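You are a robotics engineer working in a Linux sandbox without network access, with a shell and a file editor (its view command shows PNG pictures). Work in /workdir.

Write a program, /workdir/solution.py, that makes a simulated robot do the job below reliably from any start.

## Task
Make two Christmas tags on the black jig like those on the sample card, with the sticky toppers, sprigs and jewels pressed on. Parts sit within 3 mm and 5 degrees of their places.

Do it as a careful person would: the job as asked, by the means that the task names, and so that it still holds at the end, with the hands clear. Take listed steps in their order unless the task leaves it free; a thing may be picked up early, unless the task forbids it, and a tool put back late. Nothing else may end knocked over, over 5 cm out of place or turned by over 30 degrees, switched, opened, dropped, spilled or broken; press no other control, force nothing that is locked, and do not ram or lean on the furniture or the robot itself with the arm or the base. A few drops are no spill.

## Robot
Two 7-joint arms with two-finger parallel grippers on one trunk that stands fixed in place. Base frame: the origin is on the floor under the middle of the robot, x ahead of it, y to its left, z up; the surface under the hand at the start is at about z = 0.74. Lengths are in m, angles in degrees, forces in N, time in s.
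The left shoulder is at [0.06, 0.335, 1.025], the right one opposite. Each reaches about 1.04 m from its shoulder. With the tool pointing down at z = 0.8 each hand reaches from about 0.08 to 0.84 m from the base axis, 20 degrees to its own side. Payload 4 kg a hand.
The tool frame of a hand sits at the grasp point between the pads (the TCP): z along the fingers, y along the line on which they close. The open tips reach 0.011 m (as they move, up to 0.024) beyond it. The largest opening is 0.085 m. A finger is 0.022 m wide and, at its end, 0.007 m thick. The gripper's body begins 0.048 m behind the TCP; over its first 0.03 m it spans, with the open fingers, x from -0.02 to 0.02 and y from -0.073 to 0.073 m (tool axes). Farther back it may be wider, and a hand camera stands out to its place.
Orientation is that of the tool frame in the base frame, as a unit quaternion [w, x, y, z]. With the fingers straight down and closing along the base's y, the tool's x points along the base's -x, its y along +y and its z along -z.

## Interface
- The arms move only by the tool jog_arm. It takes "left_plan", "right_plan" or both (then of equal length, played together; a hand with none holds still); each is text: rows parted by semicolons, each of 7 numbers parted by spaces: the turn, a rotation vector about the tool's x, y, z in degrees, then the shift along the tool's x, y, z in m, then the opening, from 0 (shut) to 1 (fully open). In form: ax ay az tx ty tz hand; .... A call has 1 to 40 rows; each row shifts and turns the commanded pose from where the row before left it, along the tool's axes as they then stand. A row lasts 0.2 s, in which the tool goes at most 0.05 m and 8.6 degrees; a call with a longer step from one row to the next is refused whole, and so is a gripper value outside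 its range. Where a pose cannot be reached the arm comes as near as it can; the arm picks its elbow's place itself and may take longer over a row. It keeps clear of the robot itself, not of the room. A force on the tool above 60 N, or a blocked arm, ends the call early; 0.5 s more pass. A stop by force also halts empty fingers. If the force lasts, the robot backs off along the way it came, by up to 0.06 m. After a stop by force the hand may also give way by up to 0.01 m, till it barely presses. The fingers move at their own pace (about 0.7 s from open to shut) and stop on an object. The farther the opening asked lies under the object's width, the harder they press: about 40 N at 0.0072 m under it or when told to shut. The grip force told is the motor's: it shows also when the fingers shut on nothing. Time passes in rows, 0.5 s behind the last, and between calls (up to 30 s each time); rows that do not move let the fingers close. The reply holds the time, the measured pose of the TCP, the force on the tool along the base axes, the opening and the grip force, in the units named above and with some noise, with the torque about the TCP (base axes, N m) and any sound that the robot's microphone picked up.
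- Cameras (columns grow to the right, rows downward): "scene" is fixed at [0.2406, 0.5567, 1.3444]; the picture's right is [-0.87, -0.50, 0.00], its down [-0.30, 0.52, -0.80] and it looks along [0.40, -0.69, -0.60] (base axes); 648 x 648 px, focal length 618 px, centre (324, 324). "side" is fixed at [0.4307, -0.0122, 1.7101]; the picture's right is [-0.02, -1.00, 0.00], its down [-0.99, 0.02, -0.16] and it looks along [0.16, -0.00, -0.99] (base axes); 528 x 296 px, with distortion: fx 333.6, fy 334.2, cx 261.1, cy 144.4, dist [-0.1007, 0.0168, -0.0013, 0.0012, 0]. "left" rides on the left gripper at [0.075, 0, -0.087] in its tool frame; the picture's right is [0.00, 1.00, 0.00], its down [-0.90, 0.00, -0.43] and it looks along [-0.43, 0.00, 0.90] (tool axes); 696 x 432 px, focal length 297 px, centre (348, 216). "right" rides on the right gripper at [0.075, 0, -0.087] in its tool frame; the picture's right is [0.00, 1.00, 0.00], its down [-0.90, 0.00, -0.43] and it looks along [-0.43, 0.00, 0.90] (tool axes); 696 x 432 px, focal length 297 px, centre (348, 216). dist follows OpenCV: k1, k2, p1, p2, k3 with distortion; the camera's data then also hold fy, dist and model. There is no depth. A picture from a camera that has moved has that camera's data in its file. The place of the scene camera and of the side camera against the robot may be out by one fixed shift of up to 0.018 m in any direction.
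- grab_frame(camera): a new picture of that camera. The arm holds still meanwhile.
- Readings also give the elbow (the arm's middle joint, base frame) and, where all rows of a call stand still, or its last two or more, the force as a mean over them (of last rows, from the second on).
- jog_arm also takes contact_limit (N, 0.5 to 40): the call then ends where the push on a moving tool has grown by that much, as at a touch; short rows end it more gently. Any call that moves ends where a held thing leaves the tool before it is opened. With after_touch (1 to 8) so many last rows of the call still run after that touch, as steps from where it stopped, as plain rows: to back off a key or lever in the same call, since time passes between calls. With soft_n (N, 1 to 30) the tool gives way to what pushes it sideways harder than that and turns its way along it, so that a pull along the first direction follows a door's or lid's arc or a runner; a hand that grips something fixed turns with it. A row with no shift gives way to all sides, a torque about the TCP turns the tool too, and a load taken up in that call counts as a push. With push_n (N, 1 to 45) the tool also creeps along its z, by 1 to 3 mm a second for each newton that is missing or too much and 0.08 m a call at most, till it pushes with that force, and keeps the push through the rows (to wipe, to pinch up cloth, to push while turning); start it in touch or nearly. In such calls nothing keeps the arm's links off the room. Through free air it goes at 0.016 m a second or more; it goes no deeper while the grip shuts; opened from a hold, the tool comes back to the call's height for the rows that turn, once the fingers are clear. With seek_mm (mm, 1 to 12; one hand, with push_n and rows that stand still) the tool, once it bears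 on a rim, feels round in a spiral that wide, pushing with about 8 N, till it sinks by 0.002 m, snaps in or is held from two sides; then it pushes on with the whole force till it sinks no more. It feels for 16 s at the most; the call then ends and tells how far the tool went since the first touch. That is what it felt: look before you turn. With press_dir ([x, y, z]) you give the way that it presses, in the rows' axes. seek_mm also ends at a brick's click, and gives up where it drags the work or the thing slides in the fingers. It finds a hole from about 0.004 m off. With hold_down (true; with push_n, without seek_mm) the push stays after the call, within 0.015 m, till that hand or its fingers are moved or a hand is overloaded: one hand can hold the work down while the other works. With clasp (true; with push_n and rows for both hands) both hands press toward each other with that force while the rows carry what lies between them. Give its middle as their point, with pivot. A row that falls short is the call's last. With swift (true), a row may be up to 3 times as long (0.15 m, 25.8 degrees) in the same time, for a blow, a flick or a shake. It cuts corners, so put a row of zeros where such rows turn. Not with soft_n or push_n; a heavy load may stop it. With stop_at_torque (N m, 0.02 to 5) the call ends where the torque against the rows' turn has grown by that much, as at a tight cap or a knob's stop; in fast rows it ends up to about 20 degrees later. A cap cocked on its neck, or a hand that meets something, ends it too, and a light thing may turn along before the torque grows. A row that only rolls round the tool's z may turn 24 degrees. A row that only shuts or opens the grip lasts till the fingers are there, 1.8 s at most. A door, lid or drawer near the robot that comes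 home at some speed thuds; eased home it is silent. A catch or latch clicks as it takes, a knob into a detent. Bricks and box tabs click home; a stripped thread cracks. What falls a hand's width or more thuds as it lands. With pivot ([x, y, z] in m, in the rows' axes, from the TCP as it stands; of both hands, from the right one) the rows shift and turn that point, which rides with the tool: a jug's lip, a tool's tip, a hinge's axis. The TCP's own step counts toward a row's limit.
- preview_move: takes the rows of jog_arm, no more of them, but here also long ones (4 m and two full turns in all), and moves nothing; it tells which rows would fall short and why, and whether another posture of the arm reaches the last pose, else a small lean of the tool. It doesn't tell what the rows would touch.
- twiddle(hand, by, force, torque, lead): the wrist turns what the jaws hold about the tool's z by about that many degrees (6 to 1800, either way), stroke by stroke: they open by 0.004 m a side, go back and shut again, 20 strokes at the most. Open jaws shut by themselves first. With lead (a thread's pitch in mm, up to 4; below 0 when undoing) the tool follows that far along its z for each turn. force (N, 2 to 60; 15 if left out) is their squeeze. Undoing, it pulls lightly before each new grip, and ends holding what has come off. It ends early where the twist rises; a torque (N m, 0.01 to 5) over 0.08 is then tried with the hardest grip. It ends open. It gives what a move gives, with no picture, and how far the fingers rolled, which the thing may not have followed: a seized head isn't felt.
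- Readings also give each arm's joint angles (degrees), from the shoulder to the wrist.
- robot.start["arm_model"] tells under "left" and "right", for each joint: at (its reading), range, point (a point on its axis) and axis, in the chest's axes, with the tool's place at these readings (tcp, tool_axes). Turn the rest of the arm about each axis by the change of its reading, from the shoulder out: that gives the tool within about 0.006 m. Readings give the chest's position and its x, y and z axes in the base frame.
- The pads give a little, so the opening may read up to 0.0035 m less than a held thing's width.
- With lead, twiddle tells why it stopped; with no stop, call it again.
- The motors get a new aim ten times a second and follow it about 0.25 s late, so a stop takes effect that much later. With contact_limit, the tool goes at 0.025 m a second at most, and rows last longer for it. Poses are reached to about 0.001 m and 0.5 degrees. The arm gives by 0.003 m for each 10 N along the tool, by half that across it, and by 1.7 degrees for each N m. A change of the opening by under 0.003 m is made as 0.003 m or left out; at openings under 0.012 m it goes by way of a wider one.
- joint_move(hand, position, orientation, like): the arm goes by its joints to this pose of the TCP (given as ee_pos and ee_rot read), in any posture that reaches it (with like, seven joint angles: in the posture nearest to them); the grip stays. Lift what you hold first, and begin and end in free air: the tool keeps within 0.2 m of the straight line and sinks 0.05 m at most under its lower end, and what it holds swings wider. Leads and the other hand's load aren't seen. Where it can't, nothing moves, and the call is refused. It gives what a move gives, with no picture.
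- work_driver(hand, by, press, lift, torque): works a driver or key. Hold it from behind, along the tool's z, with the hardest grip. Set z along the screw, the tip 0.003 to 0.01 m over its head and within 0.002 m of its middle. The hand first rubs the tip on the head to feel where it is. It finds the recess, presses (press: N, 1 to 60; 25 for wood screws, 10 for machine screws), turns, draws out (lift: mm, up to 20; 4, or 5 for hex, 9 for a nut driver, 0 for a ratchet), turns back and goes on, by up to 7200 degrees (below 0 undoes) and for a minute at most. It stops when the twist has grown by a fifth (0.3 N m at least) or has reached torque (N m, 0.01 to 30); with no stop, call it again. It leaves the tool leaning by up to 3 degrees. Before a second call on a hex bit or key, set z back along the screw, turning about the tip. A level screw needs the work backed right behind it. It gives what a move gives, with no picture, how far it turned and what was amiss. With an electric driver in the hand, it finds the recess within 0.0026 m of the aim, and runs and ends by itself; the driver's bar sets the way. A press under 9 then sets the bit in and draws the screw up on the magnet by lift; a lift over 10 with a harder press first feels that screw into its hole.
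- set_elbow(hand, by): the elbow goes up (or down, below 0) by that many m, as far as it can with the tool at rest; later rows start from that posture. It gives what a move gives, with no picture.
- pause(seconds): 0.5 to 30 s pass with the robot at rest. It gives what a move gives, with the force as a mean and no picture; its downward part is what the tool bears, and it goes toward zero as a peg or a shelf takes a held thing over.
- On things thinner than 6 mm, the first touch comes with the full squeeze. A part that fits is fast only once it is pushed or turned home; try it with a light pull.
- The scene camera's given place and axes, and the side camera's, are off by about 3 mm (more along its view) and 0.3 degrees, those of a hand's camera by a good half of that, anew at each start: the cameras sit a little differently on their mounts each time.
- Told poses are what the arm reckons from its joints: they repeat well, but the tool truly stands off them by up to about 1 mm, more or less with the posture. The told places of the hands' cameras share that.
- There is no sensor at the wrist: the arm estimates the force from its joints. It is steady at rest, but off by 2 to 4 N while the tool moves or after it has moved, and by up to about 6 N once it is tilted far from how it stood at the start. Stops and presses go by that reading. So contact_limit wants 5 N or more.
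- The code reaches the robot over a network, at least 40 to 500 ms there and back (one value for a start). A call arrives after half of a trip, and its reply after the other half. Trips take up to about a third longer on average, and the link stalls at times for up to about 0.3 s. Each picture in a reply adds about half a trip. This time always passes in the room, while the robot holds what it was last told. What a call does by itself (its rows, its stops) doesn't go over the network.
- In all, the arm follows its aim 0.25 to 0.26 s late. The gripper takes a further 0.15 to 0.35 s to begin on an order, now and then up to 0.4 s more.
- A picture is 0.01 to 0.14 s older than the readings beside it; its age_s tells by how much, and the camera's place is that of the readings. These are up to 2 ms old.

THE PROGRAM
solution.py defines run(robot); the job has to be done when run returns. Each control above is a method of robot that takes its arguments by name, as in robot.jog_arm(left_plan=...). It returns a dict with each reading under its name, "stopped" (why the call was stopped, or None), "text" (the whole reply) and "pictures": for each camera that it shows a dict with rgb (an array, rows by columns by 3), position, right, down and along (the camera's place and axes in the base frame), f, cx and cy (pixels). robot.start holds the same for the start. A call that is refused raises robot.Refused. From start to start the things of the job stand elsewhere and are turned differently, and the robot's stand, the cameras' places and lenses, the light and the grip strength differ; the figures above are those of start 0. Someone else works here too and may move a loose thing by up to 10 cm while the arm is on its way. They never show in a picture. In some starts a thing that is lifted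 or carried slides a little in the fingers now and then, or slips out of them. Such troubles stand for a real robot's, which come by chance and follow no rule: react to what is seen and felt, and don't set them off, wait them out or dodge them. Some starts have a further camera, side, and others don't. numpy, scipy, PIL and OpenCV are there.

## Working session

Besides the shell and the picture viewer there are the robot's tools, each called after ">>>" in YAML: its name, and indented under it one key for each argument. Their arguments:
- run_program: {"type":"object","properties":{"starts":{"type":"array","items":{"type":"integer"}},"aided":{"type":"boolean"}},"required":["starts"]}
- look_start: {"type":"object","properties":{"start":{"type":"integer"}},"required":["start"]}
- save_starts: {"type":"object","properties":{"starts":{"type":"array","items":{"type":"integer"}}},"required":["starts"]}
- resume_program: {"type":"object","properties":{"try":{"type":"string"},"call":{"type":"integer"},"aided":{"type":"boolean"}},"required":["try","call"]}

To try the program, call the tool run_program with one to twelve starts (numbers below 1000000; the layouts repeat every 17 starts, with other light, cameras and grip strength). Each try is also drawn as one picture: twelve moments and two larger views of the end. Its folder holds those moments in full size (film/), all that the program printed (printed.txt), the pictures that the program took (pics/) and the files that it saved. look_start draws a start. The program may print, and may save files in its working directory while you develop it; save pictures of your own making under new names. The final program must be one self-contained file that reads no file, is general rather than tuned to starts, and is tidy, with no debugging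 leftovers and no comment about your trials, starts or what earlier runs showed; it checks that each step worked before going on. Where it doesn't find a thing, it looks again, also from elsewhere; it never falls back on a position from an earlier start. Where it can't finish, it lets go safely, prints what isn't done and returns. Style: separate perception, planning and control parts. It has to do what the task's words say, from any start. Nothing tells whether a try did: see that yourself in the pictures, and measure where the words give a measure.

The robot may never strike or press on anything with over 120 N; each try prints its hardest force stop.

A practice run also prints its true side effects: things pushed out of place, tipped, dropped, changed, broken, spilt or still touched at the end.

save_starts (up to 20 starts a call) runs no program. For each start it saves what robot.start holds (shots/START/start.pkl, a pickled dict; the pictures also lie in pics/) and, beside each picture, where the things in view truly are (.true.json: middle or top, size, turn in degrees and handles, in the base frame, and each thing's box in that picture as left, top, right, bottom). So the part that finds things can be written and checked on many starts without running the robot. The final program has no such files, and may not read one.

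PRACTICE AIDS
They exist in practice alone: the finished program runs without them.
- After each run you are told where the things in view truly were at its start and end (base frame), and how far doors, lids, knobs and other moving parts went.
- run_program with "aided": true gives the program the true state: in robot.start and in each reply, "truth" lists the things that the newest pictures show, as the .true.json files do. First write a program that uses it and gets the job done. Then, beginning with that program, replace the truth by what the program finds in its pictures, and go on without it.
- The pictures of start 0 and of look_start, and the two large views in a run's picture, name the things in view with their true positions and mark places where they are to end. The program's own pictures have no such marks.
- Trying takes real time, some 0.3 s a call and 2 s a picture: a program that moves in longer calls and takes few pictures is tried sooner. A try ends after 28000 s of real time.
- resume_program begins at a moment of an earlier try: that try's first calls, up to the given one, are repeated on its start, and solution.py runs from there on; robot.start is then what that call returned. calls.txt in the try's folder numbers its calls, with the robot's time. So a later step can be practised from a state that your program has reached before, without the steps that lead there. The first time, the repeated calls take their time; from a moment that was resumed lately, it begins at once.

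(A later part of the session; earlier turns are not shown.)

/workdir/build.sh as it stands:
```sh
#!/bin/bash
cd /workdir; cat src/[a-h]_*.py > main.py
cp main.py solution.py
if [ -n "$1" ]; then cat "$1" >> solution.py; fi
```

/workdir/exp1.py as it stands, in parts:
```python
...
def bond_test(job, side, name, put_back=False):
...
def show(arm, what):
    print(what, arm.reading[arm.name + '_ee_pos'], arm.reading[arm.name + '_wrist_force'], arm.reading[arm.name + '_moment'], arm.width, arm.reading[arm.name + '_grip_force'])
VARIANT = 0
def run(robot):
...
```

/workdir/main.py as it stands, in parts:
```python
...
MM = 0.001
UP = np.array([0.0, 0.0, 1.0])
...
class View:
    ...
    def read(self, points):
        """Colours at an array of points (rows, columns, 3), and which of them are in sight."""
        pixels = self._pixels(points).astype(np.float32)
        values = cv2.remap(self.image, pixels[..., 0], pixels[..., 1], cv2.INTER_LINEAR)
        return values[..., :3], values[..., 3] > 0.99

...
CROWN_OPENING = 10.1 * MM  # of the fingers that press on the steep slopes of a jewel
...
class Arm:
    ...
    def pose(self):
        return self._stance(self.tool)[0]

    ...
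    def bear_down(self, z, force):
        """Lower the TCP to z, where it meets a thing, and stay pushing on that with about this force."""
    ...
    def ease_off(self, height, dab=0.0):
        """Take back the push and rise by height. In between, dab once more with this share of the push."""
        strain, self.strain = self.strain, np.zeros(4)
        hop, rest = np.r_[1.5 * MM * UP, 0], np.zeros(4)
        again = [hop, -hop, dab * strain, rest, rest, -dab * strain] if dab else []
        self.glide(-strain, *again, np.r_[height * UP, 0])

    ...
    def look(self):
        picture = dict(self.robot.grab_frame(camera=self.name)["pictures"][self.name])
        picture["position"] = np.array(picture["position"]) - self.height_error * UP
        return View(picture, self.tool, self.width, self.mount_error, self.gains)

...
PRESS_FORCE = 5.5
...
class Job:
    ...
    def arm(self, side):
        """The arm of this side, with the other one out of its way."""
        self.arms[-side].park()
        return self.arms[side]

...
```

>>> resume_program:
  try: "092_start69"
  call: 632
  aided: true

```text
start 69: the program ran to its end; ended at 1422 s after 14 calls; force stops 0; side effects: joy rainbow is still touched; picture: runs/103_start69/film.png
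truly, at the start (base frame, m): thick rainbow tag middle [0.689, 0.243, 0.763], turned -90.0 degrees; white joy topper middle [0.539, 0.209, 0.765], turned -90.0 degrees; fir sprig middle [0.724, 0.171, 0.765], turned -90.0 degrees; berry sprig middle [0.669, 0.17, 0.765], turned -90.0 degrees; silver jewel middle [0.614, 0.169, 0.765], turned -90.0 degrees; thick burgundy tag middle [0.719, -0.195, 0.763], turned -81.0 degrees; gold joy topper middle [0.566, -0.187, 0.765], turned -81.0 degrees; gold jewel middle [0.741, -0.118, 0.765], turned -81.0 degrees; gold jewel middle [0.687, -0.127, 0.765], turned -81.0 degrees; gold jewel middle [0.633, -0.136, 0.765], turned -81.0 degrees; burgundy trimmings board middle [0.649, -0.174, 0.751], turned -81.0 degrees; letter s block middle [0.595, -0.29, 0.752], turned -85.0 degrees; letter x block middle [0.675, -0.29, 0.752], turned -93.0 degrees; letter r block middle [0.595, -0.355, 0.752], turned -88.0 degrees; red wedge middle [0.675, -0.355, 0.75], turned -90.0 degrees; letter e block middle [0.755, -0.29, 0.752], turned -95.0 degrees
truly, at the end (base frame, m): thick rainbow tag middle [0.634, 0.2, 0.947], turned -90.0 degrees; white joy topper middle [0.629, 0.198, 0.944], turned -90.0 degrees; fir sprig middle [0.636, 0.204, 0.978], turned -88.0 degrees; berry sprig middle [0.559, 0.251, 0.756], turned 31.0 degrees; silver jewel middle [0.586, 0.282, 0.746], turned -51.0 degrees; thick burgundy tag middle [0.626, -0.017, 0.757], turned -90.0 degrees; gold joy topper middle [0.621, -0.017, 0.761], turned -90.0 degrees; rainbow trimmings board middle [0.624, 0.209, 0.751], turned -90.0 degrees; red album page middle [0.609, 0.38, 0.757], turned -90.0 degrees; gold album cover middle [0.695, 0.38, 0.757], turned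 -90.0 degrees; page rest middle [0.695, 0.38, 0.748], turned -90.0 degrees; letter r block middle [0.595, -0.355, 0.752], turned -88.0 degrees; blue album page middle [0.781, 0.38, 0.757], turned -90.0 degrees; letter s block middle [0.595, -0.29, 0.752], turned -85.0 degrees; sample card middle [0.785, 0.025, 0.745], turned -90.0 degrees; red wedge middle [0.675, -0.355, 0.75], turned -90.0 degrees
loaded [0.62, 0.0669, 0.7862] [1.9, 1.3, 3.7] [-0.01, 0.12, 0.17] 0.0 28.2
eased [0.6201, 0.0669, 0.7914] [0.2, 1.8, -0.9] [-0.08, 0.03, -0.03] 0.0099 0.1
BONDS tilt 80 moved on the tag, mm: white jo 1.2, fir spri 0.1, berry sp 99.0, silver j 99.0
```

```bash
cd /workdir && sed -n 603,627p runs/092_start69/calls.txt | tr '\n' ';'; cat tmp/x70.py; cat mkstate.py; sed -i 's/^VARIANT = 0/VARIANT = 2/' exp1.py; ./build.sh exp1.py
```

```text
603 1352.7 s jog_arm;604 1352.8 s grab_frame;605 1356.3 s jog_arm;606 1356.4 s grab_frame;607 1358.6 s jog_arm;608 1360.2 s jog_arm;609 1360.4 s grab_frame;610 1362.2 s jog_arm;611 1363.0 s jog_arm;612 1363.9 s jog_arm;613 1365.7 s jog_arm;614 1367.2 s jog_arm;615 1367.3 s grab_frame;616 1372.5 s jog_arm;617 1372.7 s grab_frame;618 1374.5 s jog_arm;619 1374.7 s grab_frame;620 1375.8 s jog_arm;621 1379.7 s jog_arm;622 1379.8 s grab_frame;623 1383.3 s jog_arm;624 1383.5 s grab_frame;625 1385.3 s jog_arm;626 1388.6 s jog_arm;627 1388.7 s grab_frame;def tilt_test(job, task):
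    robot = job.robot._r; side = job.side_of(task.pose); arm = job.arm(side); pose = task.pose
    KEYS = ('joy', 'jewel', 'sprig')
    def state():
        ts = robot.grab_frame(camera=arm.name)['truth']
        tag = min((t for t in ts if 'thick' in t['name']), key=lambda t: np.linalg.norm(np.array(t['centre']) - arm.tool[0]))
        return tag, [t for t in ts if any(k in t['name'] for k in KEYS) and np.linalg.norm(np.array(t['centre']) - tag['centre']) < .05]
    tcp = np.r_[pose[:2], .756 - .005 + tip_reach(.058), pose[3]]
    arm.travel(tcp + [0, 0, .04, 0], .066); tag, before = state()
    arm.feel_down(tcp[2], step=.003); arm.settle(tcp, .0007); arm.grasp(.058); at = arm.pose
    local = lambda t: (np.array(t['centre']) - arm.tool[0]) @ arm.tool[1]
    mine = [k for k in job.tasks if k.base is task and k.pose is not None]
    was = [local(min(before, key=lambda t: apart(t['centre'], k.pose))) - local(tag) for k in mine]
    arm.move((tcp + [0, 0, .02, 0], 0), step=.004)
    arm.move((np.array([.55, 0, .9, 0]), 0), (np.array([.50, side * .05, .9, 0]), np.radians(70)), step=.03)
    arm.reading = robot.pause(seconds=.5); tag, after = state()
    res = [(k, any(np.linalg.norm(local(t) - local(tag) - w) < .004 for t in after)) for k, w in zip(mine, was)]
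    print('BONDS tilt', tag['tilt'], ', '.join('%s %s' % (k.part.shape.name[:6], 'ok' if ok else 'LOST') for k, ok in res))
    arm.move((np.array([.55, 0, .9, 0]), 0), (at + [0, 0, .02, 0], 0), step=.03); arm.settle(at + [0, 0, .009, 0]); arm.feel_down(at[2] - .002); arm.release(); arm.rise_to(.82)
    job.tasks = [t for t in job.tasks if (t, False) not in res]
def run(robot):
    global CROWN_OPENING, DAB, PRESS_FORCE, make_touch
    job = restore(_Robot(robot))
    V = VARIANT
    CROWN_OPENING = V.get('open', 10.1) * MM; DAB = V.get('dab', .65); PRESS_FORCE = V.get('force', 5.5)
    tag = [t for t in job.tasks if t.part.shape is (RAINBOW_TAG if V.get('rainbow') else BURGUNDY_TAG)][0]
    job.tasks = [t for t in job.tasks if t is tag or t.base is tag]
    for task in job.tasks:
        task.laid = True; task.left_at = task.pose = job.target(task)
    for cycle in range(V.get('cycles', 1)):
        for task in job.tasks:
            task.failures = 0; job.arms[-1].stiff_fingers = True
            if isinstance(task.part.shape, Jewel): task.pressed = False
        for task in iter(job.next_task, None):
            try: job.advance(task)
            except Trouble as e: print(task, e); task.failures += 1; job.let_go(task)
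        try: tilt_test(job, tag)
        except Trouble as e: print('test broke off', e); return
        if not job.inspect(tag): tag.failures = 1
"""print code that rebuilds the Job after prepare, from a run's dev.txt and tasks.pkl"""
import sys,re,pickle,numpy as np
run=sys.argv[1]; txt=open(f'/workdir/runs/{run}/dev.txt').read()
num=lambda s:[float(x) for x in s.split()]
cal={m[1]:(float(m[2]),num(m[3]),num(m[4])) for m in re.finditer(r'calib (\w+) h (\S+) mount \[(.*?)\] gains \[(.*?)\]',txt)}
jig=num(re.findall(r'calib .* jig \((.*?)\)',txt)[-1]); card=num(re.search(r'sample card \((.*?)\)',txt)[1])
tasks=[(n,np.round(p,5).tolist()) for n,p,_ in pickle.load(open(f'/workdir/runs/{run}/tasks.pkl','rb'))]
print(f'''
def restore(robot):
    job = Job(robot); P = lambda p: np.r_[np.array(p[:3]) * MM, np.radians(p[3])]
    job.jig, job.card = P({jig}), P({card})
    for arm in job.arms.values():
        h, mount, gains = {cal}[arm.name]
        arm.set_height(h * MM); arm.mount_error = np.array(mount) * MM; arm.gains = np.array(gains); arm.opening = min(arm.width, MAX_OPENING)
    parts = {{p.shape.name: p for p in TAGS + sum(TRIMMINGS.values(), [])}}
    for name, place in {tasks}:
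        part = parts[name.split(' on ')[0]]
        if ' on ' in name: job.tasks.append(Task(part, base, np.array(place), compose(base.sample, place)))
        else:
            base = Task(part, None, np.array(place), compose(job.card, SAMPLE_TAGS[part.shape])); job.tasks.append(base)
    return job
''')
```

```bash
cd /workdir && python3 - <<'EOF'
s=open('exp1.py').read()
s=s[:s.index("VARIANT = ")]+'''VARIANT = dict(dab=.65)
def run(robot):
    job = Job(robot); arm = job.arms[1]; arm.opening = CROWN_OPENING; V = VARIANT
    glide = arm.glide
    def g(*s): glide(*s); show(arm, 'glide %s' % (np.sum(s, axis=0)[2] * 1e3).round(1))
    arm.glide = g
    show(arm, 'start')
    arm.bear_down(arm.pose[2] - 2.5 * MM, V.get('force', PRESS_FORCE)); strain = arm.strain
    hop = np.r_[1.5 * MM * UP, 0]
    for s in (-strain, hop) + ((-hop, V['dab'] * strain, -V['dab'] * strain) if V['dab'] else ()) + (3 * hop,):
        arm.glide(s)
    bond_test(job, 1, 'thick rainbow')
'''
open('exp1.py','w').write(s)
EOF
./build.sh exp1.py
```

```text
(no output)
```

>>> resume_program:
  try: "092_start69"
  call: 612
  aided: true

```text
start 69: the program ran to its end; ended at 1402 s after 23 calls; force stops 0; side effects: joy rainbow is still touched; picture: runs/104_start69/film.png
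truly, at the start (base frame, m): thick rainbow tag middle [0.689, 0.243, 0.763], turned -90.0 degrees; white joy topper middle [0.539, 0.209, 0.765], turned -90.0 degrees; fir sprig middle [0.724, 0.171, 0.765], turned -90.0 degrees; berry sprig middle [0.669, 0.17, 0.765], turned -90.0 degrees; silver jewel middle [0.614, 0.169, 0.765], turned -90.0 degrees; thick burgundy tag middle [0.719, -0.195, 0.763], turned -81.0 degrees; gold joy topper middle [0.566, -0.187, 0.765], turned -81.0 degrees; gold jewel middle [0.741, -0.118, 0.765], turned -81.0 degrees; gold jewel middle [0.687, -0.127, 0.765], turned -81.0 degrees; gold jewel middle [0.633, -0.136, 0.765], turned -81.0 degrees; burgundy trimmings board middle [0.649, -0.174, 0.751], turned -81.0 degrees; letter s block middle [0.595, -0.29, 0.752], turned -85.0 degrees; letter x block middle [0.675, -0.29, 0.752], turned -93.0 degrees; letter r block middle [0.595, -0.355, 0.752], turned -88.0 degrees; red wedge middle [0.675, -0.355, 0.75], turned -90.0 degrees; letter e block middle [0.755, -0.29, 0.752], turned -95.0 degrees
truly, at the end (base frame, m): thick rainbow tag middle [0.635, 0.199, 0.948], turned -90.0 degrees; white joy topper middle [0.414, 0.136, 0.742], turned -72.0 degrees; fir sprig middle [0.637, 0.203, 0.979], turned -89.0 degrees; berry sprig middle [0.562, 0.253, 0.756], turned 47.0 degrees; silver jewel middle [0.625, 0.179, 0.918], turned 63.0 degrees; thick burgundy tag middle [0.626, -0.017, 0.757], turned -90.0 degrees; gold joy topper middle [0.621, -0.017, 0.761], turned -90.0 degrees; rainbow trimmings board middle [0.624, 0.209, 0.751], turned -90.0 degrees; red album page middle [0.609, 0.38, 0.757], turned -90.0 degrees; gold album cover middle [0.695, 0.38, 0.757], turned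 -90.0 degrees; page rest middle [0.695, 0.38, 0.748], turned -90.0 degrees; letter r block middle [0.595, -0.355, 0.752], turned -88.0 degrees; blue album page middle [0.781, 0.38, 0.757], turned -90.0 degrees; letter s block middle [0.595, -0.29, 0.752], turned -85.0 degrees; sample card middle [0.785, 0.025, 0.745], turned -90.0 degrees; red wedge middle [0.675, -0.355, 0.75], turned -90.0 degrees
start [0.5918, 0.049, 0.7894] [0.7, 1.8, 0.2] [-0.05, 0.06, 0.06] 0.0099 0.1
glide -6.5 [0.5918, 0.0498, 0.785] [-0.2, 1.9, 2.4] [0.21, -0.15, 0.07] 0.0103 1.5
glide -2.4 [0.5918, 0.0498, 0.7847] [-0.5, 1.5, 4.8] [0.18, -0.12, 0.06] 0.0106 1.7
glide 6.3 [0.592, 0.0489, 0.7871] [-0.1, 1.6, -0.7] [0.09, 0.01, 0.04] 0.0099 0.1
glide 1.5 [0.5921, 0.0488, 0.7883] [0.2, 1.7, -0.9] [0.02, 0.11, -0.04] 0.0099 0.1
glide -1.5 [0.592, 0.0488, 0.787] [0.5, 1.7, -0.2] [-0.06, 0.13, -0.08] 0.0099 0.0
glide -4.1 [0.5918, 0.0498, 0.7853] [1.0, 1.3, 2.0] [0.01, 0.03, 0.01] 0.0103 0.9
glide 4.1 [0.5917, 0.0498, 0.7874] [-0.3, 1.8, -0.8] [-0.01, 0.0, 0.05] 0.0099 0.0
glide 4.5 [0.5919, 0.0497, 0.7917] [-0.9, 2.4, -0.2] [-0.1, -0.15, 0.04] 0.0099 0.2
BONDS tilt 80 moved on the tag, mm: white jo 99.0, fir spri 0.7, berry sp 99.0, silver j 0.6
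```

```bash
cd /workdir && python3 - <<'EOF'
s=open('exp1.py').read()
s=s[:s.index("VARIANT = ")]+'''VARIANT = dict(dab=.65)
def run(robot):
    job = Job(robot); arm = job.arms[1]; arm.opening = CROWN_OPENING; V = VARIANT
    glide = arm.glide
    def g(*s): glide(*s); show(arm, 'glide %s' % (np.sum(s, axis=0)[2] * 1e3).round(1))
    arm.glide = g
    show(arm, 'start')
    arm.bear_down(arm.pose[2] - V.get('gap', 2.5) * MM, V.get('force', PRESS_FORCE)); arm.look()
    arm.ease_off(4.5 * MM, V['dab'])
    bond_test(job, 1, 'thick rainbow')
'''
open('exp1.py','w').write(s)
EOF
./build.sh exp1.py
```

```text
(no output)
```

>>> resume_program:
  try: "092_start69"
  call: 612
  aided: true

```text
start 69: the program ran to its end; ended at 1396 s after 16 calls; force stops 0; side effects: joy rainbow is still touched; picture: runs/105_start69/film.png
truly, at the start (base frame, m): thick rainbow tag middle [0.689, 0.243, 0.763], turned -90.0 degrees; white joy topper middle [0.539, 0.209, 0.765], turned -90.0 degrees; fir sprig middle [0.724, 0.171, 0.765], turned -90.0 degrees; berry sprig middle [0.669, 0.17, 0.765], turned -90.0 degrees; silver jewel middle [0.614, 0.169, 0.765], turned -90.0 degrees; thick burgundy tag middle [0.719, -0.195, 0.763], turned -81.0 degrees; gold joy topper middle [0.566, -0.187, 0.765], turned -81.0 degrees; gold jewel middle [0.741, -0.118, 0.765], turned -81.0 degrees; gold jewel middle [0.687, -0.127, 0.765], turned -81.0 degrees; gold jewel middle [0.633, -0.136, 0.765], turned -81.0 degrees; burgundy trimmings board middle [0.649, -0.174, 0.751], turned -81.0 degrees; letter s block middle [0.595, -0.29, 0.752], turned -85.0 degrees; letter x block middle [0.675, -0.29, 0.752], turned -93.0 degrees; letter r block middle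 [0.595, -0.355, 0.752], turned -88.0 degrees; red wedge middle [0.675, -0.355, 0.75], turned -90.0 degrees; letter e block middle [0.755, -0.29, 0.752], turned -95.0 degrees
truly, at the end (base frame, m): thick rainbow tag middle [0.635, 0.199, 0.948], turned -91.0 degrees; white joy topper middle [0.48, 0.193, 0.751], turned -92.0 degrees; fir sprig middle [0.638, 0.203, 0.979], turned -89.0 degrees; berry sprig middle [0.569, 0.261, 0.756], turned 42.0 degrees; silver jewel middle [0.625, 0.179, 0.918], turned 63.0 degrees; thick burgundy tag middle [0.626, -0.017, 0.757], turned -90.0 degrees; rainbow trimmings board middle [0.624, 0.209, 0.751], turned -90.0 degrees; red album page middle [0.609, 0.38, 0.757], turned -90.0 degrees; gold album cover middle [0.695, 0.38, 0.757], turned -90.0 degrees; page rest middle [0.695, 0.38, 0.748], turned -90.0 degrees; letter r block middle [0.595, -0.355, 0.752], turned -88.0 degrees; blue album page middle [0.781, 0.38, 0.757], turned -90.0 degrees; letter s block middle [0.595, -0.29, 0.752], turned -85.0 degrees; sample card middle [0.785, 0.025, 0.745], turned -90.0 degrees; red wedge middle [0.675, -0.355, 0.75], turned -90.0 degrees; type holder middle [0.655, -0.48, 0.748], turned -90.0 degrees
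start [0.5918, 0.049, 0.7894] [0.7, 1.8, 0.2] [-0.05, 0.06, 0.06] 0.0099 0.1
glide -6.5 [0.5918, 0.0498, 0.785] [-0.2, 1.9, 2.4] [0.21, -0.15, 0.07] 0.0103 1.5
glide -2.4 [0.5918, 0.0498, 0.7847] [-0.5, 1.5, 4.8] [0.18, -0.12, 0.06] 0.0106 1.7
glide 10.8 [0.5919, 0.0496, 0.7923] [1.1, 1.8, -1.1] [0.04, 0.12, 0.01] 0.0099 0.0
BONDS tilt 80 moved on the tag, mm: white jo 99.0, fir spri 0.4, berry sp 99.0, silver j 0.9
```

```bash
cd /workdir && sed -i 's/^VARIANT = .*/VARIANT = dict(dab=0)/' exp1.py && ./build.sh exp1.py
```

```text
(no output)
```

>>> resume_program:
  try: "092_start69"
  call: 612
  aided: true

```text
start 69: the program ran to its end; ended at 1394 s after 16 calls; force stops 0; side effects: joy rainbow is still touched; picture: runs/106_start69/film.png
truly, at the start (base frame, m): thick rainbow tag middle [0.689, 0.243, 0.763], turned -90.0 degrees; white joy topper middle [0.539, 0.209, 0.765], turned -90.0 degrees; fir sprig middle [0.724, 0.171, 0.765], turned -90.0 degrees; berry sprig middle [0.669, 0.17, 0.765], turned -90.0 degrees; silver jewel middle [0.614, 0.169, 0.765], turned -90.0 degrees; thick burgundy tag middle [0.719, -0.195, 0.763], turned -81.0 degrees; gold joy topper middle [0.566, -0.187, 0.765], turned -81.0 degrees; gold jewel middle [0.741, -0.118, 0.765], turned -81.0 degrees; gold jewel middle [0.687, -0.127, 0.765], turned -81.0 degrees; gold jewel middle [0.633, -0.136, 0.765], turned -81.0 degrees; burgundy trimmings board middle [0.649, -0.174, 0.751], turned -81.0 degrees; letter s block middle [0.595, -0.29, 0.752], turned -85.0 degrees; letter x block middle [0.675, -0.29, 0.752], turned -93.0 degrees; letter r block middle [0.595, -0.355, 0.752], turned -88.0 degrees; red wedge middle [0.675, -0.355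, 0.75], turned -90.0 degrees; letter e block middle [0.755, -0.29, 0.752], turned -95.0 degrees
truly, at the end (base frame, m): thick rainbow tag middle [0.635, 0.199, 0.948], turned -90.0 degrees; white joy topper middle [0.476, 0.189, 0.751], turned -91.0 degrees; fir sprig middle [0.637, 0.203, 0.979], turned -89.0 degrees; berry sprig middle [0.536, 0.21, 0.764], turned -59.0 degrees; silver jewel middle [0.626, 0.179, 0.918], turned 64.0 degrees; thick burgundy tag middle [0.626, -0.017, 0.757], turned -90.0 degrees; rainbow trimmings board middle [0.624, 0.209, 0.751], turned -90.0 degrees; red album page middle [0.609, 0.38, 0.757], turned -90.0 degrees; gold album cover middle [0.695, 0.38, 0.757], turned -90.0 degrees; page rest middle [0.695, 0.38, 0.748], turned -90.0 degrees; letter r block middle [0.595, -0.355, 0.752], turned -88.0 degrees; blue album page middle [0.781, 0.38, 0.757], turned -90.0 degrees; letter s block middle [0.595, -0.29, 0.752], turned -85.0 degrees; sample card middle [0.785, 0.025, 0.745], turned -90.0 degrees; red wedge middle [0.675, -0.355, 0.75], turned -90.0 degrees; type holder middle [0.655, -0.48, 0.748], turned -90.0 degrees
start [0.5918, 0.049, 0.7894] [0.7, 1.8, 0.2] [-0.05, 0.06, 0.06] 0.0099 0.1
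glide -6.5 [0.5918, 0.0498, 0.785] [-0.2, 1.9, 2.4] [0.21, -0.15, 0.07] 0.0103 1.5
glide -2.4 [0.5918, 0.0498, 0.7847] [-0.5, 1.5, 4.8] [0.18, -0.12, 0.06] 0.0106 1.7
glide 10.8 [0.5917, 0.049, 0.7915] [1.5, 0.8, -0.9] [0.18, 0.31, 0.06] 0.0099 0.0
BONDS tilt 80 moved on the tag, mm: white jo 99.0, fir spri 0.6, berry sp 99.0, silver j 0.6
```

```bash
cd /workdir && python3 - <<'EOF'
s=open('exp1.py').read()
s=s[:s.index("VARIANT = ")]+'''def run(robot):
    job = Job(robot); arm = job.arms[1]; arm.opening = CROWN_OPENING
    show(arm, 'start')
    bond_test(job, 1, 'thick rainbow')
'''
open('exp2.py','w').write(s)
EOF
./build.sh exp2.py
```

```text
(no output)
```

>>> resume_program:
  try: "092_start69"
  call: 617
  aided: true

```text
start 69: the program ran to its end; ended at 1397 s after 12 calls; force stops 0; side effects: joy rainbow is still touched; picture: runs/107_start69/film.png
truly, at the start (base frame, m): thick rainbow tag middle [0.689, 0.243, 0.763], turned -90.0 degrees; white joy topper middle [0.539, 0.209, 0.765], turned -90.0 degrees; fir sprig middle [0.724, 0.171, 0.765], turned -90.0 degrees; berry sprig middle [0.669, 0.17, 0.765], turned -90.0 degrees; silver jewel middle [0.614, 0.169, 0.765], turned -90.0 degrees; thick burgundy tag middle [0.719, -0.195, 0.763], turned -81.0 degrees; gold joy topper middle [0.566, -0.187, 0.765], turned -81.0 degrees; gold jewel middle [0.741, -0.118, 0.765], turned -81.0 degrees; gold jewel middle [0.687, -0.127, 0.765], turned -81.0 degrees; gold jewel middle [0.633, -0.136, 0.765], turned -81.0 degrees; burgundy trimmings board middle [0.649, -0.174, 0.751], turned -81.0 degrees; letter s block middle [0.595, -0.29, 0.752], turned -85.0 degrees; letter x block middle [0.675, -0.29, 0.752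], turned -93.0 degrees; letter r block middle [0.595, -0.355, 0.752], turned -88.0 degrees; red wedge middle [0.675, -0.355, 0.75], turned -90.0 degrees; letter e block middle [0.755, -0.29, 0.752], turned -95.0 degrees
truly, at the end (base frame, m): thick rainbow tag middle [0.635, 0.198, 0.948], turned -91.0 degrees; white joy topper middle [0.45, 0.116, 0.742], turned 67.0 degrees; fir sprig middle [0.636, 0.202, 0.979], turned -89.0 degrees; berry sprig middle [0.539, 0.242, 0.756], turned 17.0 degrees; silver jewel middle [0.551, 0.304, 0.743], turned 180.0 degrees; thick burgundy tag middle [0.626, -0.017, 0.757], turned -90.0 degrees; rainbow trimmings board middle [0.624, 0.209, 0.751], turned -90.0 degrees; red album page middle [0.609, 0.38, 0.757], turned -90.0 degrees; gold album cover middle [0.695, 0.38, 0.757], turned -90.0 degrees; page rest middle [0.695, 0.38, 0.748], turned -90.0 degrees; letter r block middle [0.595, -0.355, 0.752], turned -88.0 degrees; blue album page middle [0.781, 0.38, 0.757], turned -90.0 degrees; letter s block middle [0.595, -0.29, 0.752], turned -85.0 degrees; sample card middle [0.785, 0.025, 0.745], turned -90.0 degrees; red wedge middle [0.675, -0.355, 0.75], turned -90.0 degrees; type holder middle [0.655, -0.48, 0.748], turned -90.0 degrees
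start [0.5926, 0.0497, 0.7917] [1.1, 0.7, -1.5] [0.23, 0.22, 0.01] 0.0099 0.2
BONDS tilt 81 moved on the tag, mm: white jo 99.0, fir spri 0.5, berry sp 99.0, silver j 99.0
```

```bash
cd /workdir && for d in runs/0*; do n=${d#runs/}; if [ $(ls -d runs/${n%%_*}_* | wc -l) = 1 ] && grep -qi "bond\|lost\|stuck" $d/printed.txt 2>/dev/null; then echo "## $n $(grep -h '^VARIANT' $d/solution.py | cut -c1-100)"; grep -i -c "lost" $d/printed.txt; fi; done | paste - - | head -50; sed -n 1,40p tmp/x62.py | cut -c1-220
```

```text
## 011_start4 	0
## 019_start1 	0
## 020_start1 	0
## 026_start1 	0
## 027_start1 	0
## 029_start1 	2
## 030_start3 	2
## 031_start3 	0
## 032_start3 	1
## 033_start3 	0
## 034_start3 	1
## 035_start3 	4
## 036_start3 	1
## 037_start3 	2
## 038_start3 	0
## 040_start3 	2
## 043_start5 	1
## 044_start5 	1
## 045_start5 	2
## 046_start5 	1
## 047_start5 	0
## 048_start5 	0
## 050_start5 	0
## 051_start5 	0
## 079_start13 	0
## 081_start13 	1
## 082_start13 	0
## 084_start36 VARIANT = dict()	0
## 085_start36 VARIANT = dict(open=0,cycles=10)	0
## 086_start36 VARIANT = dict(open=9.4,cycles=12)	0
## 087_start36 VARIANT = dict(cycles=10)	0
## 089_start36 VARIANT = dict(cycles=10)	1
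## 090_start36 VARIANT = dict(cycles=5)	0
## 093_start70 	1
## 094_start66 	0
## 095_start67 	0
## 096_start81 	0
## 097_start69 	0
## 098_start68 	0
## 099_start72 	0
def run(robot):
    job = restore(_Robot(robot))
    for task in job.tasks:
        task.laid = task.pressed = True; task.left_at = task.pose = job.target(task)
    tag = [t for t in job.tasks if t.part.shape is RAINBOW_TAG][0]; job.unsettle(tag)
    [t for t in job.tasks if t.part.shape is FIR_SPRIG][0].failures = 1
    job.prepare = lambda: None
    job.run(); job.tasks = [t for t in job.tasks if t is tag or t.base is tag]; final_check(job)
```

```bash
cd /workdir && for n in 029 030 032 034 035 036 037 038 040 043 044 045 046 047 048 050 051; do d=$(ls -d runs/${n}_*); echo "## $n"; grep -i "bond\|lost" $d/printed.txt | cut -c1-170 | head -5; done
```

```text
## 029
KEPT 4 of 4 lost []
KEPT 4 of 4 lost []
## 030
KEPT 4 of 4 lost ['gold je@35']
KEPT 4 of 4 lost ['silver @35']
## 032
KEPT 4 of 4 lost []
## 034
open6 4 2/7.3 c1.6; 2/8.4 c1.0; 2/6.9 c1.4; 1/4.1 c0.6 | tilt 72 lost ['gold jo@4', 'gold je@32', 'gold je@34'] z0.758
## 035
4 gold j 14 STUCK(tag z763 t2) d0/0 -> gold j 7 STUCK(tag z763 t3) d1/1 -> gold j 6 STUCK(tag z758 t0) d1/4 -> gold j 6 STUCK(tag z763 t2) d1/5 -> gold j 7 d1/9 -> tilt 7
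1 white  16 STUCK(tag z767 t9) d1/1 -> white  8 d0/-1 -> tilt 72 lost ['silver @35'] z0.758
2 white  14 STUCK(tag z766 t4) d1/0 -> white  6 d1/0 -> tilt 72 lost [] z0.758
3 white  14 STUCK(tag z765 t4) d1/0 -> white  6 STUCK(tag z758 t0) d3/-5 -> white  6 d2/-5 -> tilt 72 lost [] z0.758
## 036
KEPT 4 of 4 lost []
## 037
KEPT 4 of 4 lost []
KEPT 4 of 4 lost []
## 038
## 040
KEPT 4 of 4 lost ['gold jo@5']
KEPT 3 of 4 lost ['berry@40']
## 043
KEPT 4 of 4 lost []
## 044
KEPT 3 of 4 lost ['gold jo@4']
## 045
lost 1 11 480 -10 z758-764 t0
    if t is None or t['tilt'] > 2 or apart(t['centre'], compose(zpose(tag), places[k])) > .006: print('lost', k, r, ft(t)); print(sorted(count.items())); return
## 046
lost 1 10 320 -22 z742-748 t0
## 047
## 048
## 050
## 051
```

```bash
cd /workdir && python3 - <<'EOF'
s=open('exp1.py').read()
s=s[:s.index("VARIANT = ")]+'''VARIANT = 7.7
def run(robot):
    job = Job(robot); arm = job.arms[1]; arm.opening = CROWN_OPENING
    arm.glide([-.0006, 0, -3 * MM, 0]); show(arm, 'near')
    arm.glide([0, 0, -(VARIANT - 3) * MM, 0]); show(arm, 'dab')
    arm.glide([0, 0, VARIANT * MM, 0]); show(arm, 'up')
    bond_test(job, 1, 'thick rainbow')
'''
open('exp2.py','w').write(s)
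EOF
./build.sh exp2.py
```

```text
(no output)
```

>>> resume_program:
  try: "092_start69"
  call: 617
  aided: true

```text
start 69: the program ran to its end; ended at 1401 s after 15 calls; force stops 0; side effects: joy rainbow is still touched; picture: runs/108_start69/film.png
truly, at the start (base frame, m): thick rainbow tag middle [0.689, 0.243, 0.763], turned -90.0 degrees; white joy topper middle [0.539, 0.209, 0.765], turned -90.0 degrees; fir sprig middle [0.724, 0.171, 0.765], turned -90.0 degrees; berry sprig middle [0.669, 0.17, 0.765], turned -90.0 degrees; silver jewel middle [0.614, 0.169, 0.765], turned -90.0 degrees; thick burgundy tag middle [0.719, -0.195, 0.763], turned -81.0 degrees; gold joy topper middle [0.566, -0.187, 0.765], turned -81.0 degrees; gold jewel middle [0.741, -0.118, 0.765], turned -81.0 degrees; gold jewel middle [0.687, -0.127, 0.765], turned -81.0 degrees; gold jewel middle [0.633, -0.136, 0.765], turned -81.0 degrees; burgundy trimmings board middle [0.649, -0.174, 0.751], turned -81.0 degrees; letter s block middle [0.595, -0.29, 0.752], turned -85.0 degrees; letter x block middle [0.675, -0.29, 0.752], turned -93.0 degrees; letter r block middle [0.595, -0.355, 0.752], turned -88.0 degrees; red wedge middle [0.675, -0.355, 0.75], turned -90.0 degrees; letter e block middle [0.755, -0.29, 0.752], turned -95.0 degrees
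truly, at the end (base frame, m): thick rainbow tag middle [0.634, 0.198, 0.948], turned -90.0 degrees; white joy topper middle [0.452, 0.186, 0.742], turned -87.0 degrees; fir sprig middle [0.636, 0.202, 0.979], turned -89.0 degrees; berry sprig middle [0.55, 0.23, 0.756], turned 8.0 degrees; silver jewel middle [0.624, 0.178, 0.918], turned 63.0 degrees; thick burgundy tag middle [0.626, -0.017, 0.757], turned -90.0 degrees; rainbow trimmings board middle [0.624, 0.209, 0.751], turned -90.0 degrees; red album page middle [0.609, 0.38, 0.757], turned -90.0 degrees; gold album cover middle [0.695, 0.38, 0.757], turned -90.0 degrees; page rest middle [0.695, 0.38, 0.748], turned -90.0 degrees; letter r block middle [0.595, -0.355, 0.752], turned -88.0 degrees; blue album page middle [0.781, 0.38, 0.757], turned -90.0 degrees; letter s block middle [0.595, -0.29, 0.752], turned -85.0 degrees; sample card middle [0.785, 0.025, 0.745], turned -90.0 degrees; red wedge middle [0.675, -0.355, 0.75], turned -90.0 degrees; type holder middle [0.655, -0.48, 0.748], turned -90.0 degrees
near [0.5915, 0.0494, 0.7879] [1.4, 1.0, -1.2] [0.09, 0.2, 0.12] 0.0099 0.2
dab [0.5918, 0.049, 0.7854] [-0.1, 1.6, 2.4] [-0.01, 0.05, 0.03] 0.0103 0.9
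up [0.5917, 0.0494, 0.7908] [0.7, 2.3, -0.4] [-0.07, 0.09, -0.08] 0.0099 0.1
BONDS tilt 80 moved on the tag, mm: white jo 99.0, fir spri 0.4, berry sp 99.0, silver j 0.5
```

```bash
cd /workdir && sed -i 's/^VARIANT = .*/VARIANT = 6.7/' exp2.py && ./build.sh exp2.py
```

```text
(no output)
```

>>> resume_program:
  try: "092_start69"
  call: 617
  aided: true

```text
start 69: the program ran to its end; ended at 1401 s after 15 calls; force stops 0; side effects: joy rainbow is still touched; picture: runs/109_start69/film.png
truly, at the start (base frame, m): thick rainbow tag middle [0.689, 0.243, 0.763], turned -90.0 degrees; white joy topper middle [0.539, 0.209, 0.765], turned -90.0 degrees; fir sprig middle [0.724, 0.171, 0.765], turned -90.0 degrees; berry sprig middle [0.669, 0.17, 0.765], turned -90.0 degrees; silver jewel middle [0.614, 0.169, 0.765], turned -90.0 degrees; thick burgundy tag middle [0.719, -0.195, 0.763], turned -81.0 degrees; gold joy topper middle [0.566, -0.187, 0.765], turned -81.0 degrees; gold jewel middle [0.741, -0.118, 0.765], turned -81.0 degrees; gold jewel middle [0.687, -0.127, 0.765], turned -81.0 degrees; gold jewel middle [0.633, -0.136, 0.765], turned -81.0 degrees; burgundy trimmings board middle [0.649, -0.174, 0.751], turned -81.0 degrees; letter s block middle [0.595, -0.29, 0.752], turned -85.0 degrees; letter x block middle [0.675, -0.29, 0.752], turned -93.0 degrees; letter r block middle [0.595, -0.355, 0.752], turned -88.0 degrees; red wedge middle [0.675, -0.355, 0.75], turned -90.0 degrees; letter e block middle [0.755, -0.29, 0.752], turned -95.0 degrees
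truly, at the end (base frame, m): thick rainbow tag middle [0.635, 0.198, 0.948], turned -91.0 degrees; white joy topper middle [0.483, 0.158, 0.752], turned -27.0 degrees; fir sprig middle [0.637, 0.202, 0.979], turned -89.0 degrees; berry sprig middle [0.538, 0.21, 0.764], turned -83.0 degrees; silver jewel middle [0.625, 0.178, 0.918], turned 63.0 degrees; thick burgundy tag middle [0.626, -0.017, 0.757], turned -90.0 degrees; rainbow trimmings board middle [0.624, 0.209, 0.751], turned -90.0 degrees; red album page middle [0.609, 0.38, 0.757], turned -90.0 degrees; gold album cover middle [0.695, 0.38, 0.757], turned -90.0 degrees; page rest middle [0.695, 0.38, 0.748], turned -90.0 degrees; letter r block middle [0.595, -0.355, 0.752], turned -88.0 degrees; blue album page middle [0.781, 0.38, 0.757], turned -90.0 degrees; letter s block middle [0.595, -0.29, 0.752], turned -85.0 degrees; sample card middle [0.785, 0.025, 0.745], turned -90.0 degrees; red wedge middle [0.675, -0.355, 0.75], turned -90.0 degrees; type holder middle [0.655, -0.48, 0.748], turned -90.0 degrees
near [0.5915, 0.0494, 0.7879] [1.4, 1.0, -1.2] [0.09, 0.2, 0.12] 0.0099 0.2
dab [0.5917, 0.0491, 0.7855] [0.3, 1.3, 0.5] [0.03, 0.0, -0.01] 0.0099 0.6
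up [0.5919, 0.0492, 0.7913] [0.5, 2.0, -0.5] [-0.03, 0.09, 0.01] 0.0099 0.1
BONDS tilt 80 moved on the tag, mm: white jo 99.0, fir spri 0.5, berry sp 99.0, silver j 0.7
```

```bash
cd /workdir && python3 - <<'EOF'
s=open('exp1.py').read()
s=s[:s.index("VARIANT = ")]+'''VARIANT = 6.9
def run(robot):
    job = Job(robot); arm = job.arms[1]; arm.opening = CROWN_OPENING
    arm.glide([-.0006, 0, -3 * MM, 0]); show(arm, 'near')
    arm.glide([0, 0, -(VARIANT - 3) * MM, 0], np.zeros(4), np.zeros(4), [0, 0, VARIANT * MM, 0]); show(arm, 'up')
    bond_test(job, 1, 'thick rainbow')
'''
open('exp2.py','w').write(s)
EOF
./build.sh exp2.py
```

```text
(no output)
```

>>> resume_program:
  try: "092_start69"
  call: 617
  aided: true

```text
start 69: the program ran to its end; ended at 1401 s after 14 calls; force stops 0; side effects: joy rainbow is still touched; picture: runs/110_start69/film.png
truly, at the start (base frame, m): thick rainbow tag middle [0.689, 0.243, 0.763], turned -90.0 degrees; white joy topper middle [0.539, 0.209, 0.765], turned -90.0 degrees; fir sprig middle [0.724, 0.171, 0.765], turned -90.0 degrees; berry sprig middle [0.669, 0.17, 0.765], turned -90.0 degrees; silver jewel middle [0.614, 0.169, 0.765], turned -90.0 degrees; thick burgundy tag middle [0.719, -0.195, 0.763], turned -81.0 degrees; gold joy topper middle [0.566, -0.187, 0.765], turned -81.0 degrees; gold jewel middle [0.741, -0.118, 0.765], turned -81.0 degrees; gold jewel middle [0.687, -0.127, 0.765], turned -81.0 degrees; gold jewel middle [0.633, -0.136, 0.765], turned -81.0 degrees; burgundy trimmings board middle [0.649, -0.174, 0.751], turned -81.0 degrees; letter s block middle [0.595, -0.29, 0.752], turned -85.0 degrees; letter x block middle [0.675, -0.29, 0.752], turned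 -93.0 degrees; letter r block middle [0.595, -0.355, 0.752], turned -88.0 degrees; red wedge middle [0.675, -0.355, 0.75], turned -90.0 degrees; letter e block middle [0.755, -0.29, 0.752], turned -95.0 degrees
truly, at the end (base frame, m): thick rainbow tag middle [0.635, 0.198, 0.948], turned -91.0 degrees; white joy topper middle [0.424, 0.109, 0.742], turned -58.0 degrees; fir sprig middle [0.637, 0.202, 0.979], turned -90.0 degrees; berry sprig middle [0.539, 0.24, 0.756], turned 27.0 degrees; silver jewel middle [0.625, 0.178, 0.918], turned 63.0 degrees; thick burgundy tag middle [0.626, -0.017, 0.757], turned -90.0 degrees; rainbow trimmings board middle [0.624, 0.209, 0.751], turned -90.0 degrees; red album page middle [0.609, 0.38, 0.757], turned -90.0 degrees; gold album cover middle [0.695, 0.38, 0.757], turned -90.0 degrees; page rest middle [0.695, 0.38, 0.748], turned -90.0 degrees; letter r block middle [0.595, -0.355, 0.752], turned -88.0 degrees; blue album page middle [0.781, 0.38, 0.757], turned -90.0 degrees; letter s block middle [0.595, -0.29, 0.752], turned -85.0 degrees; sample card middle [0.785, 0.025, 0.745], turned -90.0 degrees; red wedge middle [0.675, -0.355, 0.75], turned -90.0 degrees; type holder middle [0.655, -0.48, 0.748], turned -90.0 degrees
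near [0.5915, 0.0494, 0.7879] [1.4, 1.0, -1.2] [0.09, 0.2, 0.12] 0.0099 0.2
up [0.5914, 0.0493, 0.7921] [0.7, 1.3, -0.1] [0.05, 0.16, 0.06] 0.0099 0.1
BONDS tilt 80 moved on the tag, mm: white jo 99.0, fir spri 0.5, berry sp 99.0, silver j 0.7
```

```bash
cd /workdir && grep -h -A1 "press F" runs/08[3-9]*/dev.txt runs/078*/dev.txt runs/09[01]*/dev.txt | grep STOP | cut -c1-200 | head -5; sed -n '/def plan_for/,/def examine/p;/def approach/,/^    def [a-z_]*(/p' src/f_job.py | uniq | head -70
```

```text
      STOP call 439 t=757.9 [0.5368, -0.0888, 0.7893] stopped in row 6 (right hand): the held thing left the tool; the commanded pose is now the measured 
      STOP call 10 t=696.9 [0.5434, -0.1361, 0.7866] stopped in row 5 (right hand): the held thing left the tool; the commanded pose is now the measured 
      STOP call 26 t=714.6 [0.606, -0.1022, 0.7886] stopped in row 6 (right hand): the held thing left the tool; the commanded pose is now the measured 
      STOP call 41 t=731.8 [0.534, -0.1118, 0.7862] stopped in row 4 (right hand): the held thing left the tool; the commanded pose is now the measured 
      STOP call 86 t=799.5 [0.5428, -0.1368, 0.7883] stopped in row 8 (right hand): the held thing left the tool; the commanded pose is now the measured 
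    def approach(self, arm, task, view, guess):
        """Hover over a part that seems to lie on its pedestal and look again. Returns its pose and a plan, or None."""
        shape = task.part.shape
        plan = self.plan(arm, task, guess, self.neighbours(view, shape, guess))
        if plan is None:
            return None
        sightings = []
        for go_there in (self.stand_aside, self.hover):
            go_there(arm, plan, guess)
            close = arm.look()
            found = search(shape, close, guess, 10 * MM, np.radians(8), 1)
            if not found or found[0][1] < LIKELY:
                return None
            sightings.append((close, found[0][0]))
        pose, views = triangulate(shape, sightings), [seen for seen, _ in sightings]
        qualities = [shape.quality(seen, pose) for seen in views]
        if (max(qualities) < SURE or min(qualities) < LIKELY or abs(pose[2] - LEVELS[0]) > 5 * MM
                or not shape.shows_this_side(views, pose)):
            return None
        return refine(shape, [close], along_sight(close, shape, pose, LEVELS[0]), 0.4 * MM), plan

    def identify(self, task, views, guess):
```

```bash
cd /workdir && for r in 054 078 083 085 086 088 089 090; do echo $r $(cat runs/${r}_*/dev.txt | grep -c "press F") $(cat runs/${r}_*/dev.txt | grep -A1 "press F" | grep -c STOP); done; cat tmp/ed.py
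```

```text
054 87 0
078 88 0
083 121 1
085 46 0
086 120 70
088 211 0
089 83 4
090 32 0
def sub(f,a,b):
    f='/workdir/src/'+f; s=open(f).read(); assert s.count(a)==1,(f,a,s.count(a)); open(f,'w').write(s.replace(a,b))
def between(f,a,b,new):
    f='/workdir/src/'+f; s=open(f).read(); assert s.count(a)==1,(f,a,s.count(a)); i=s.index(a); j=s.index(b,i+1) if b else len(s); open(f,'w').write(s[:i]+new+s[j:])
```

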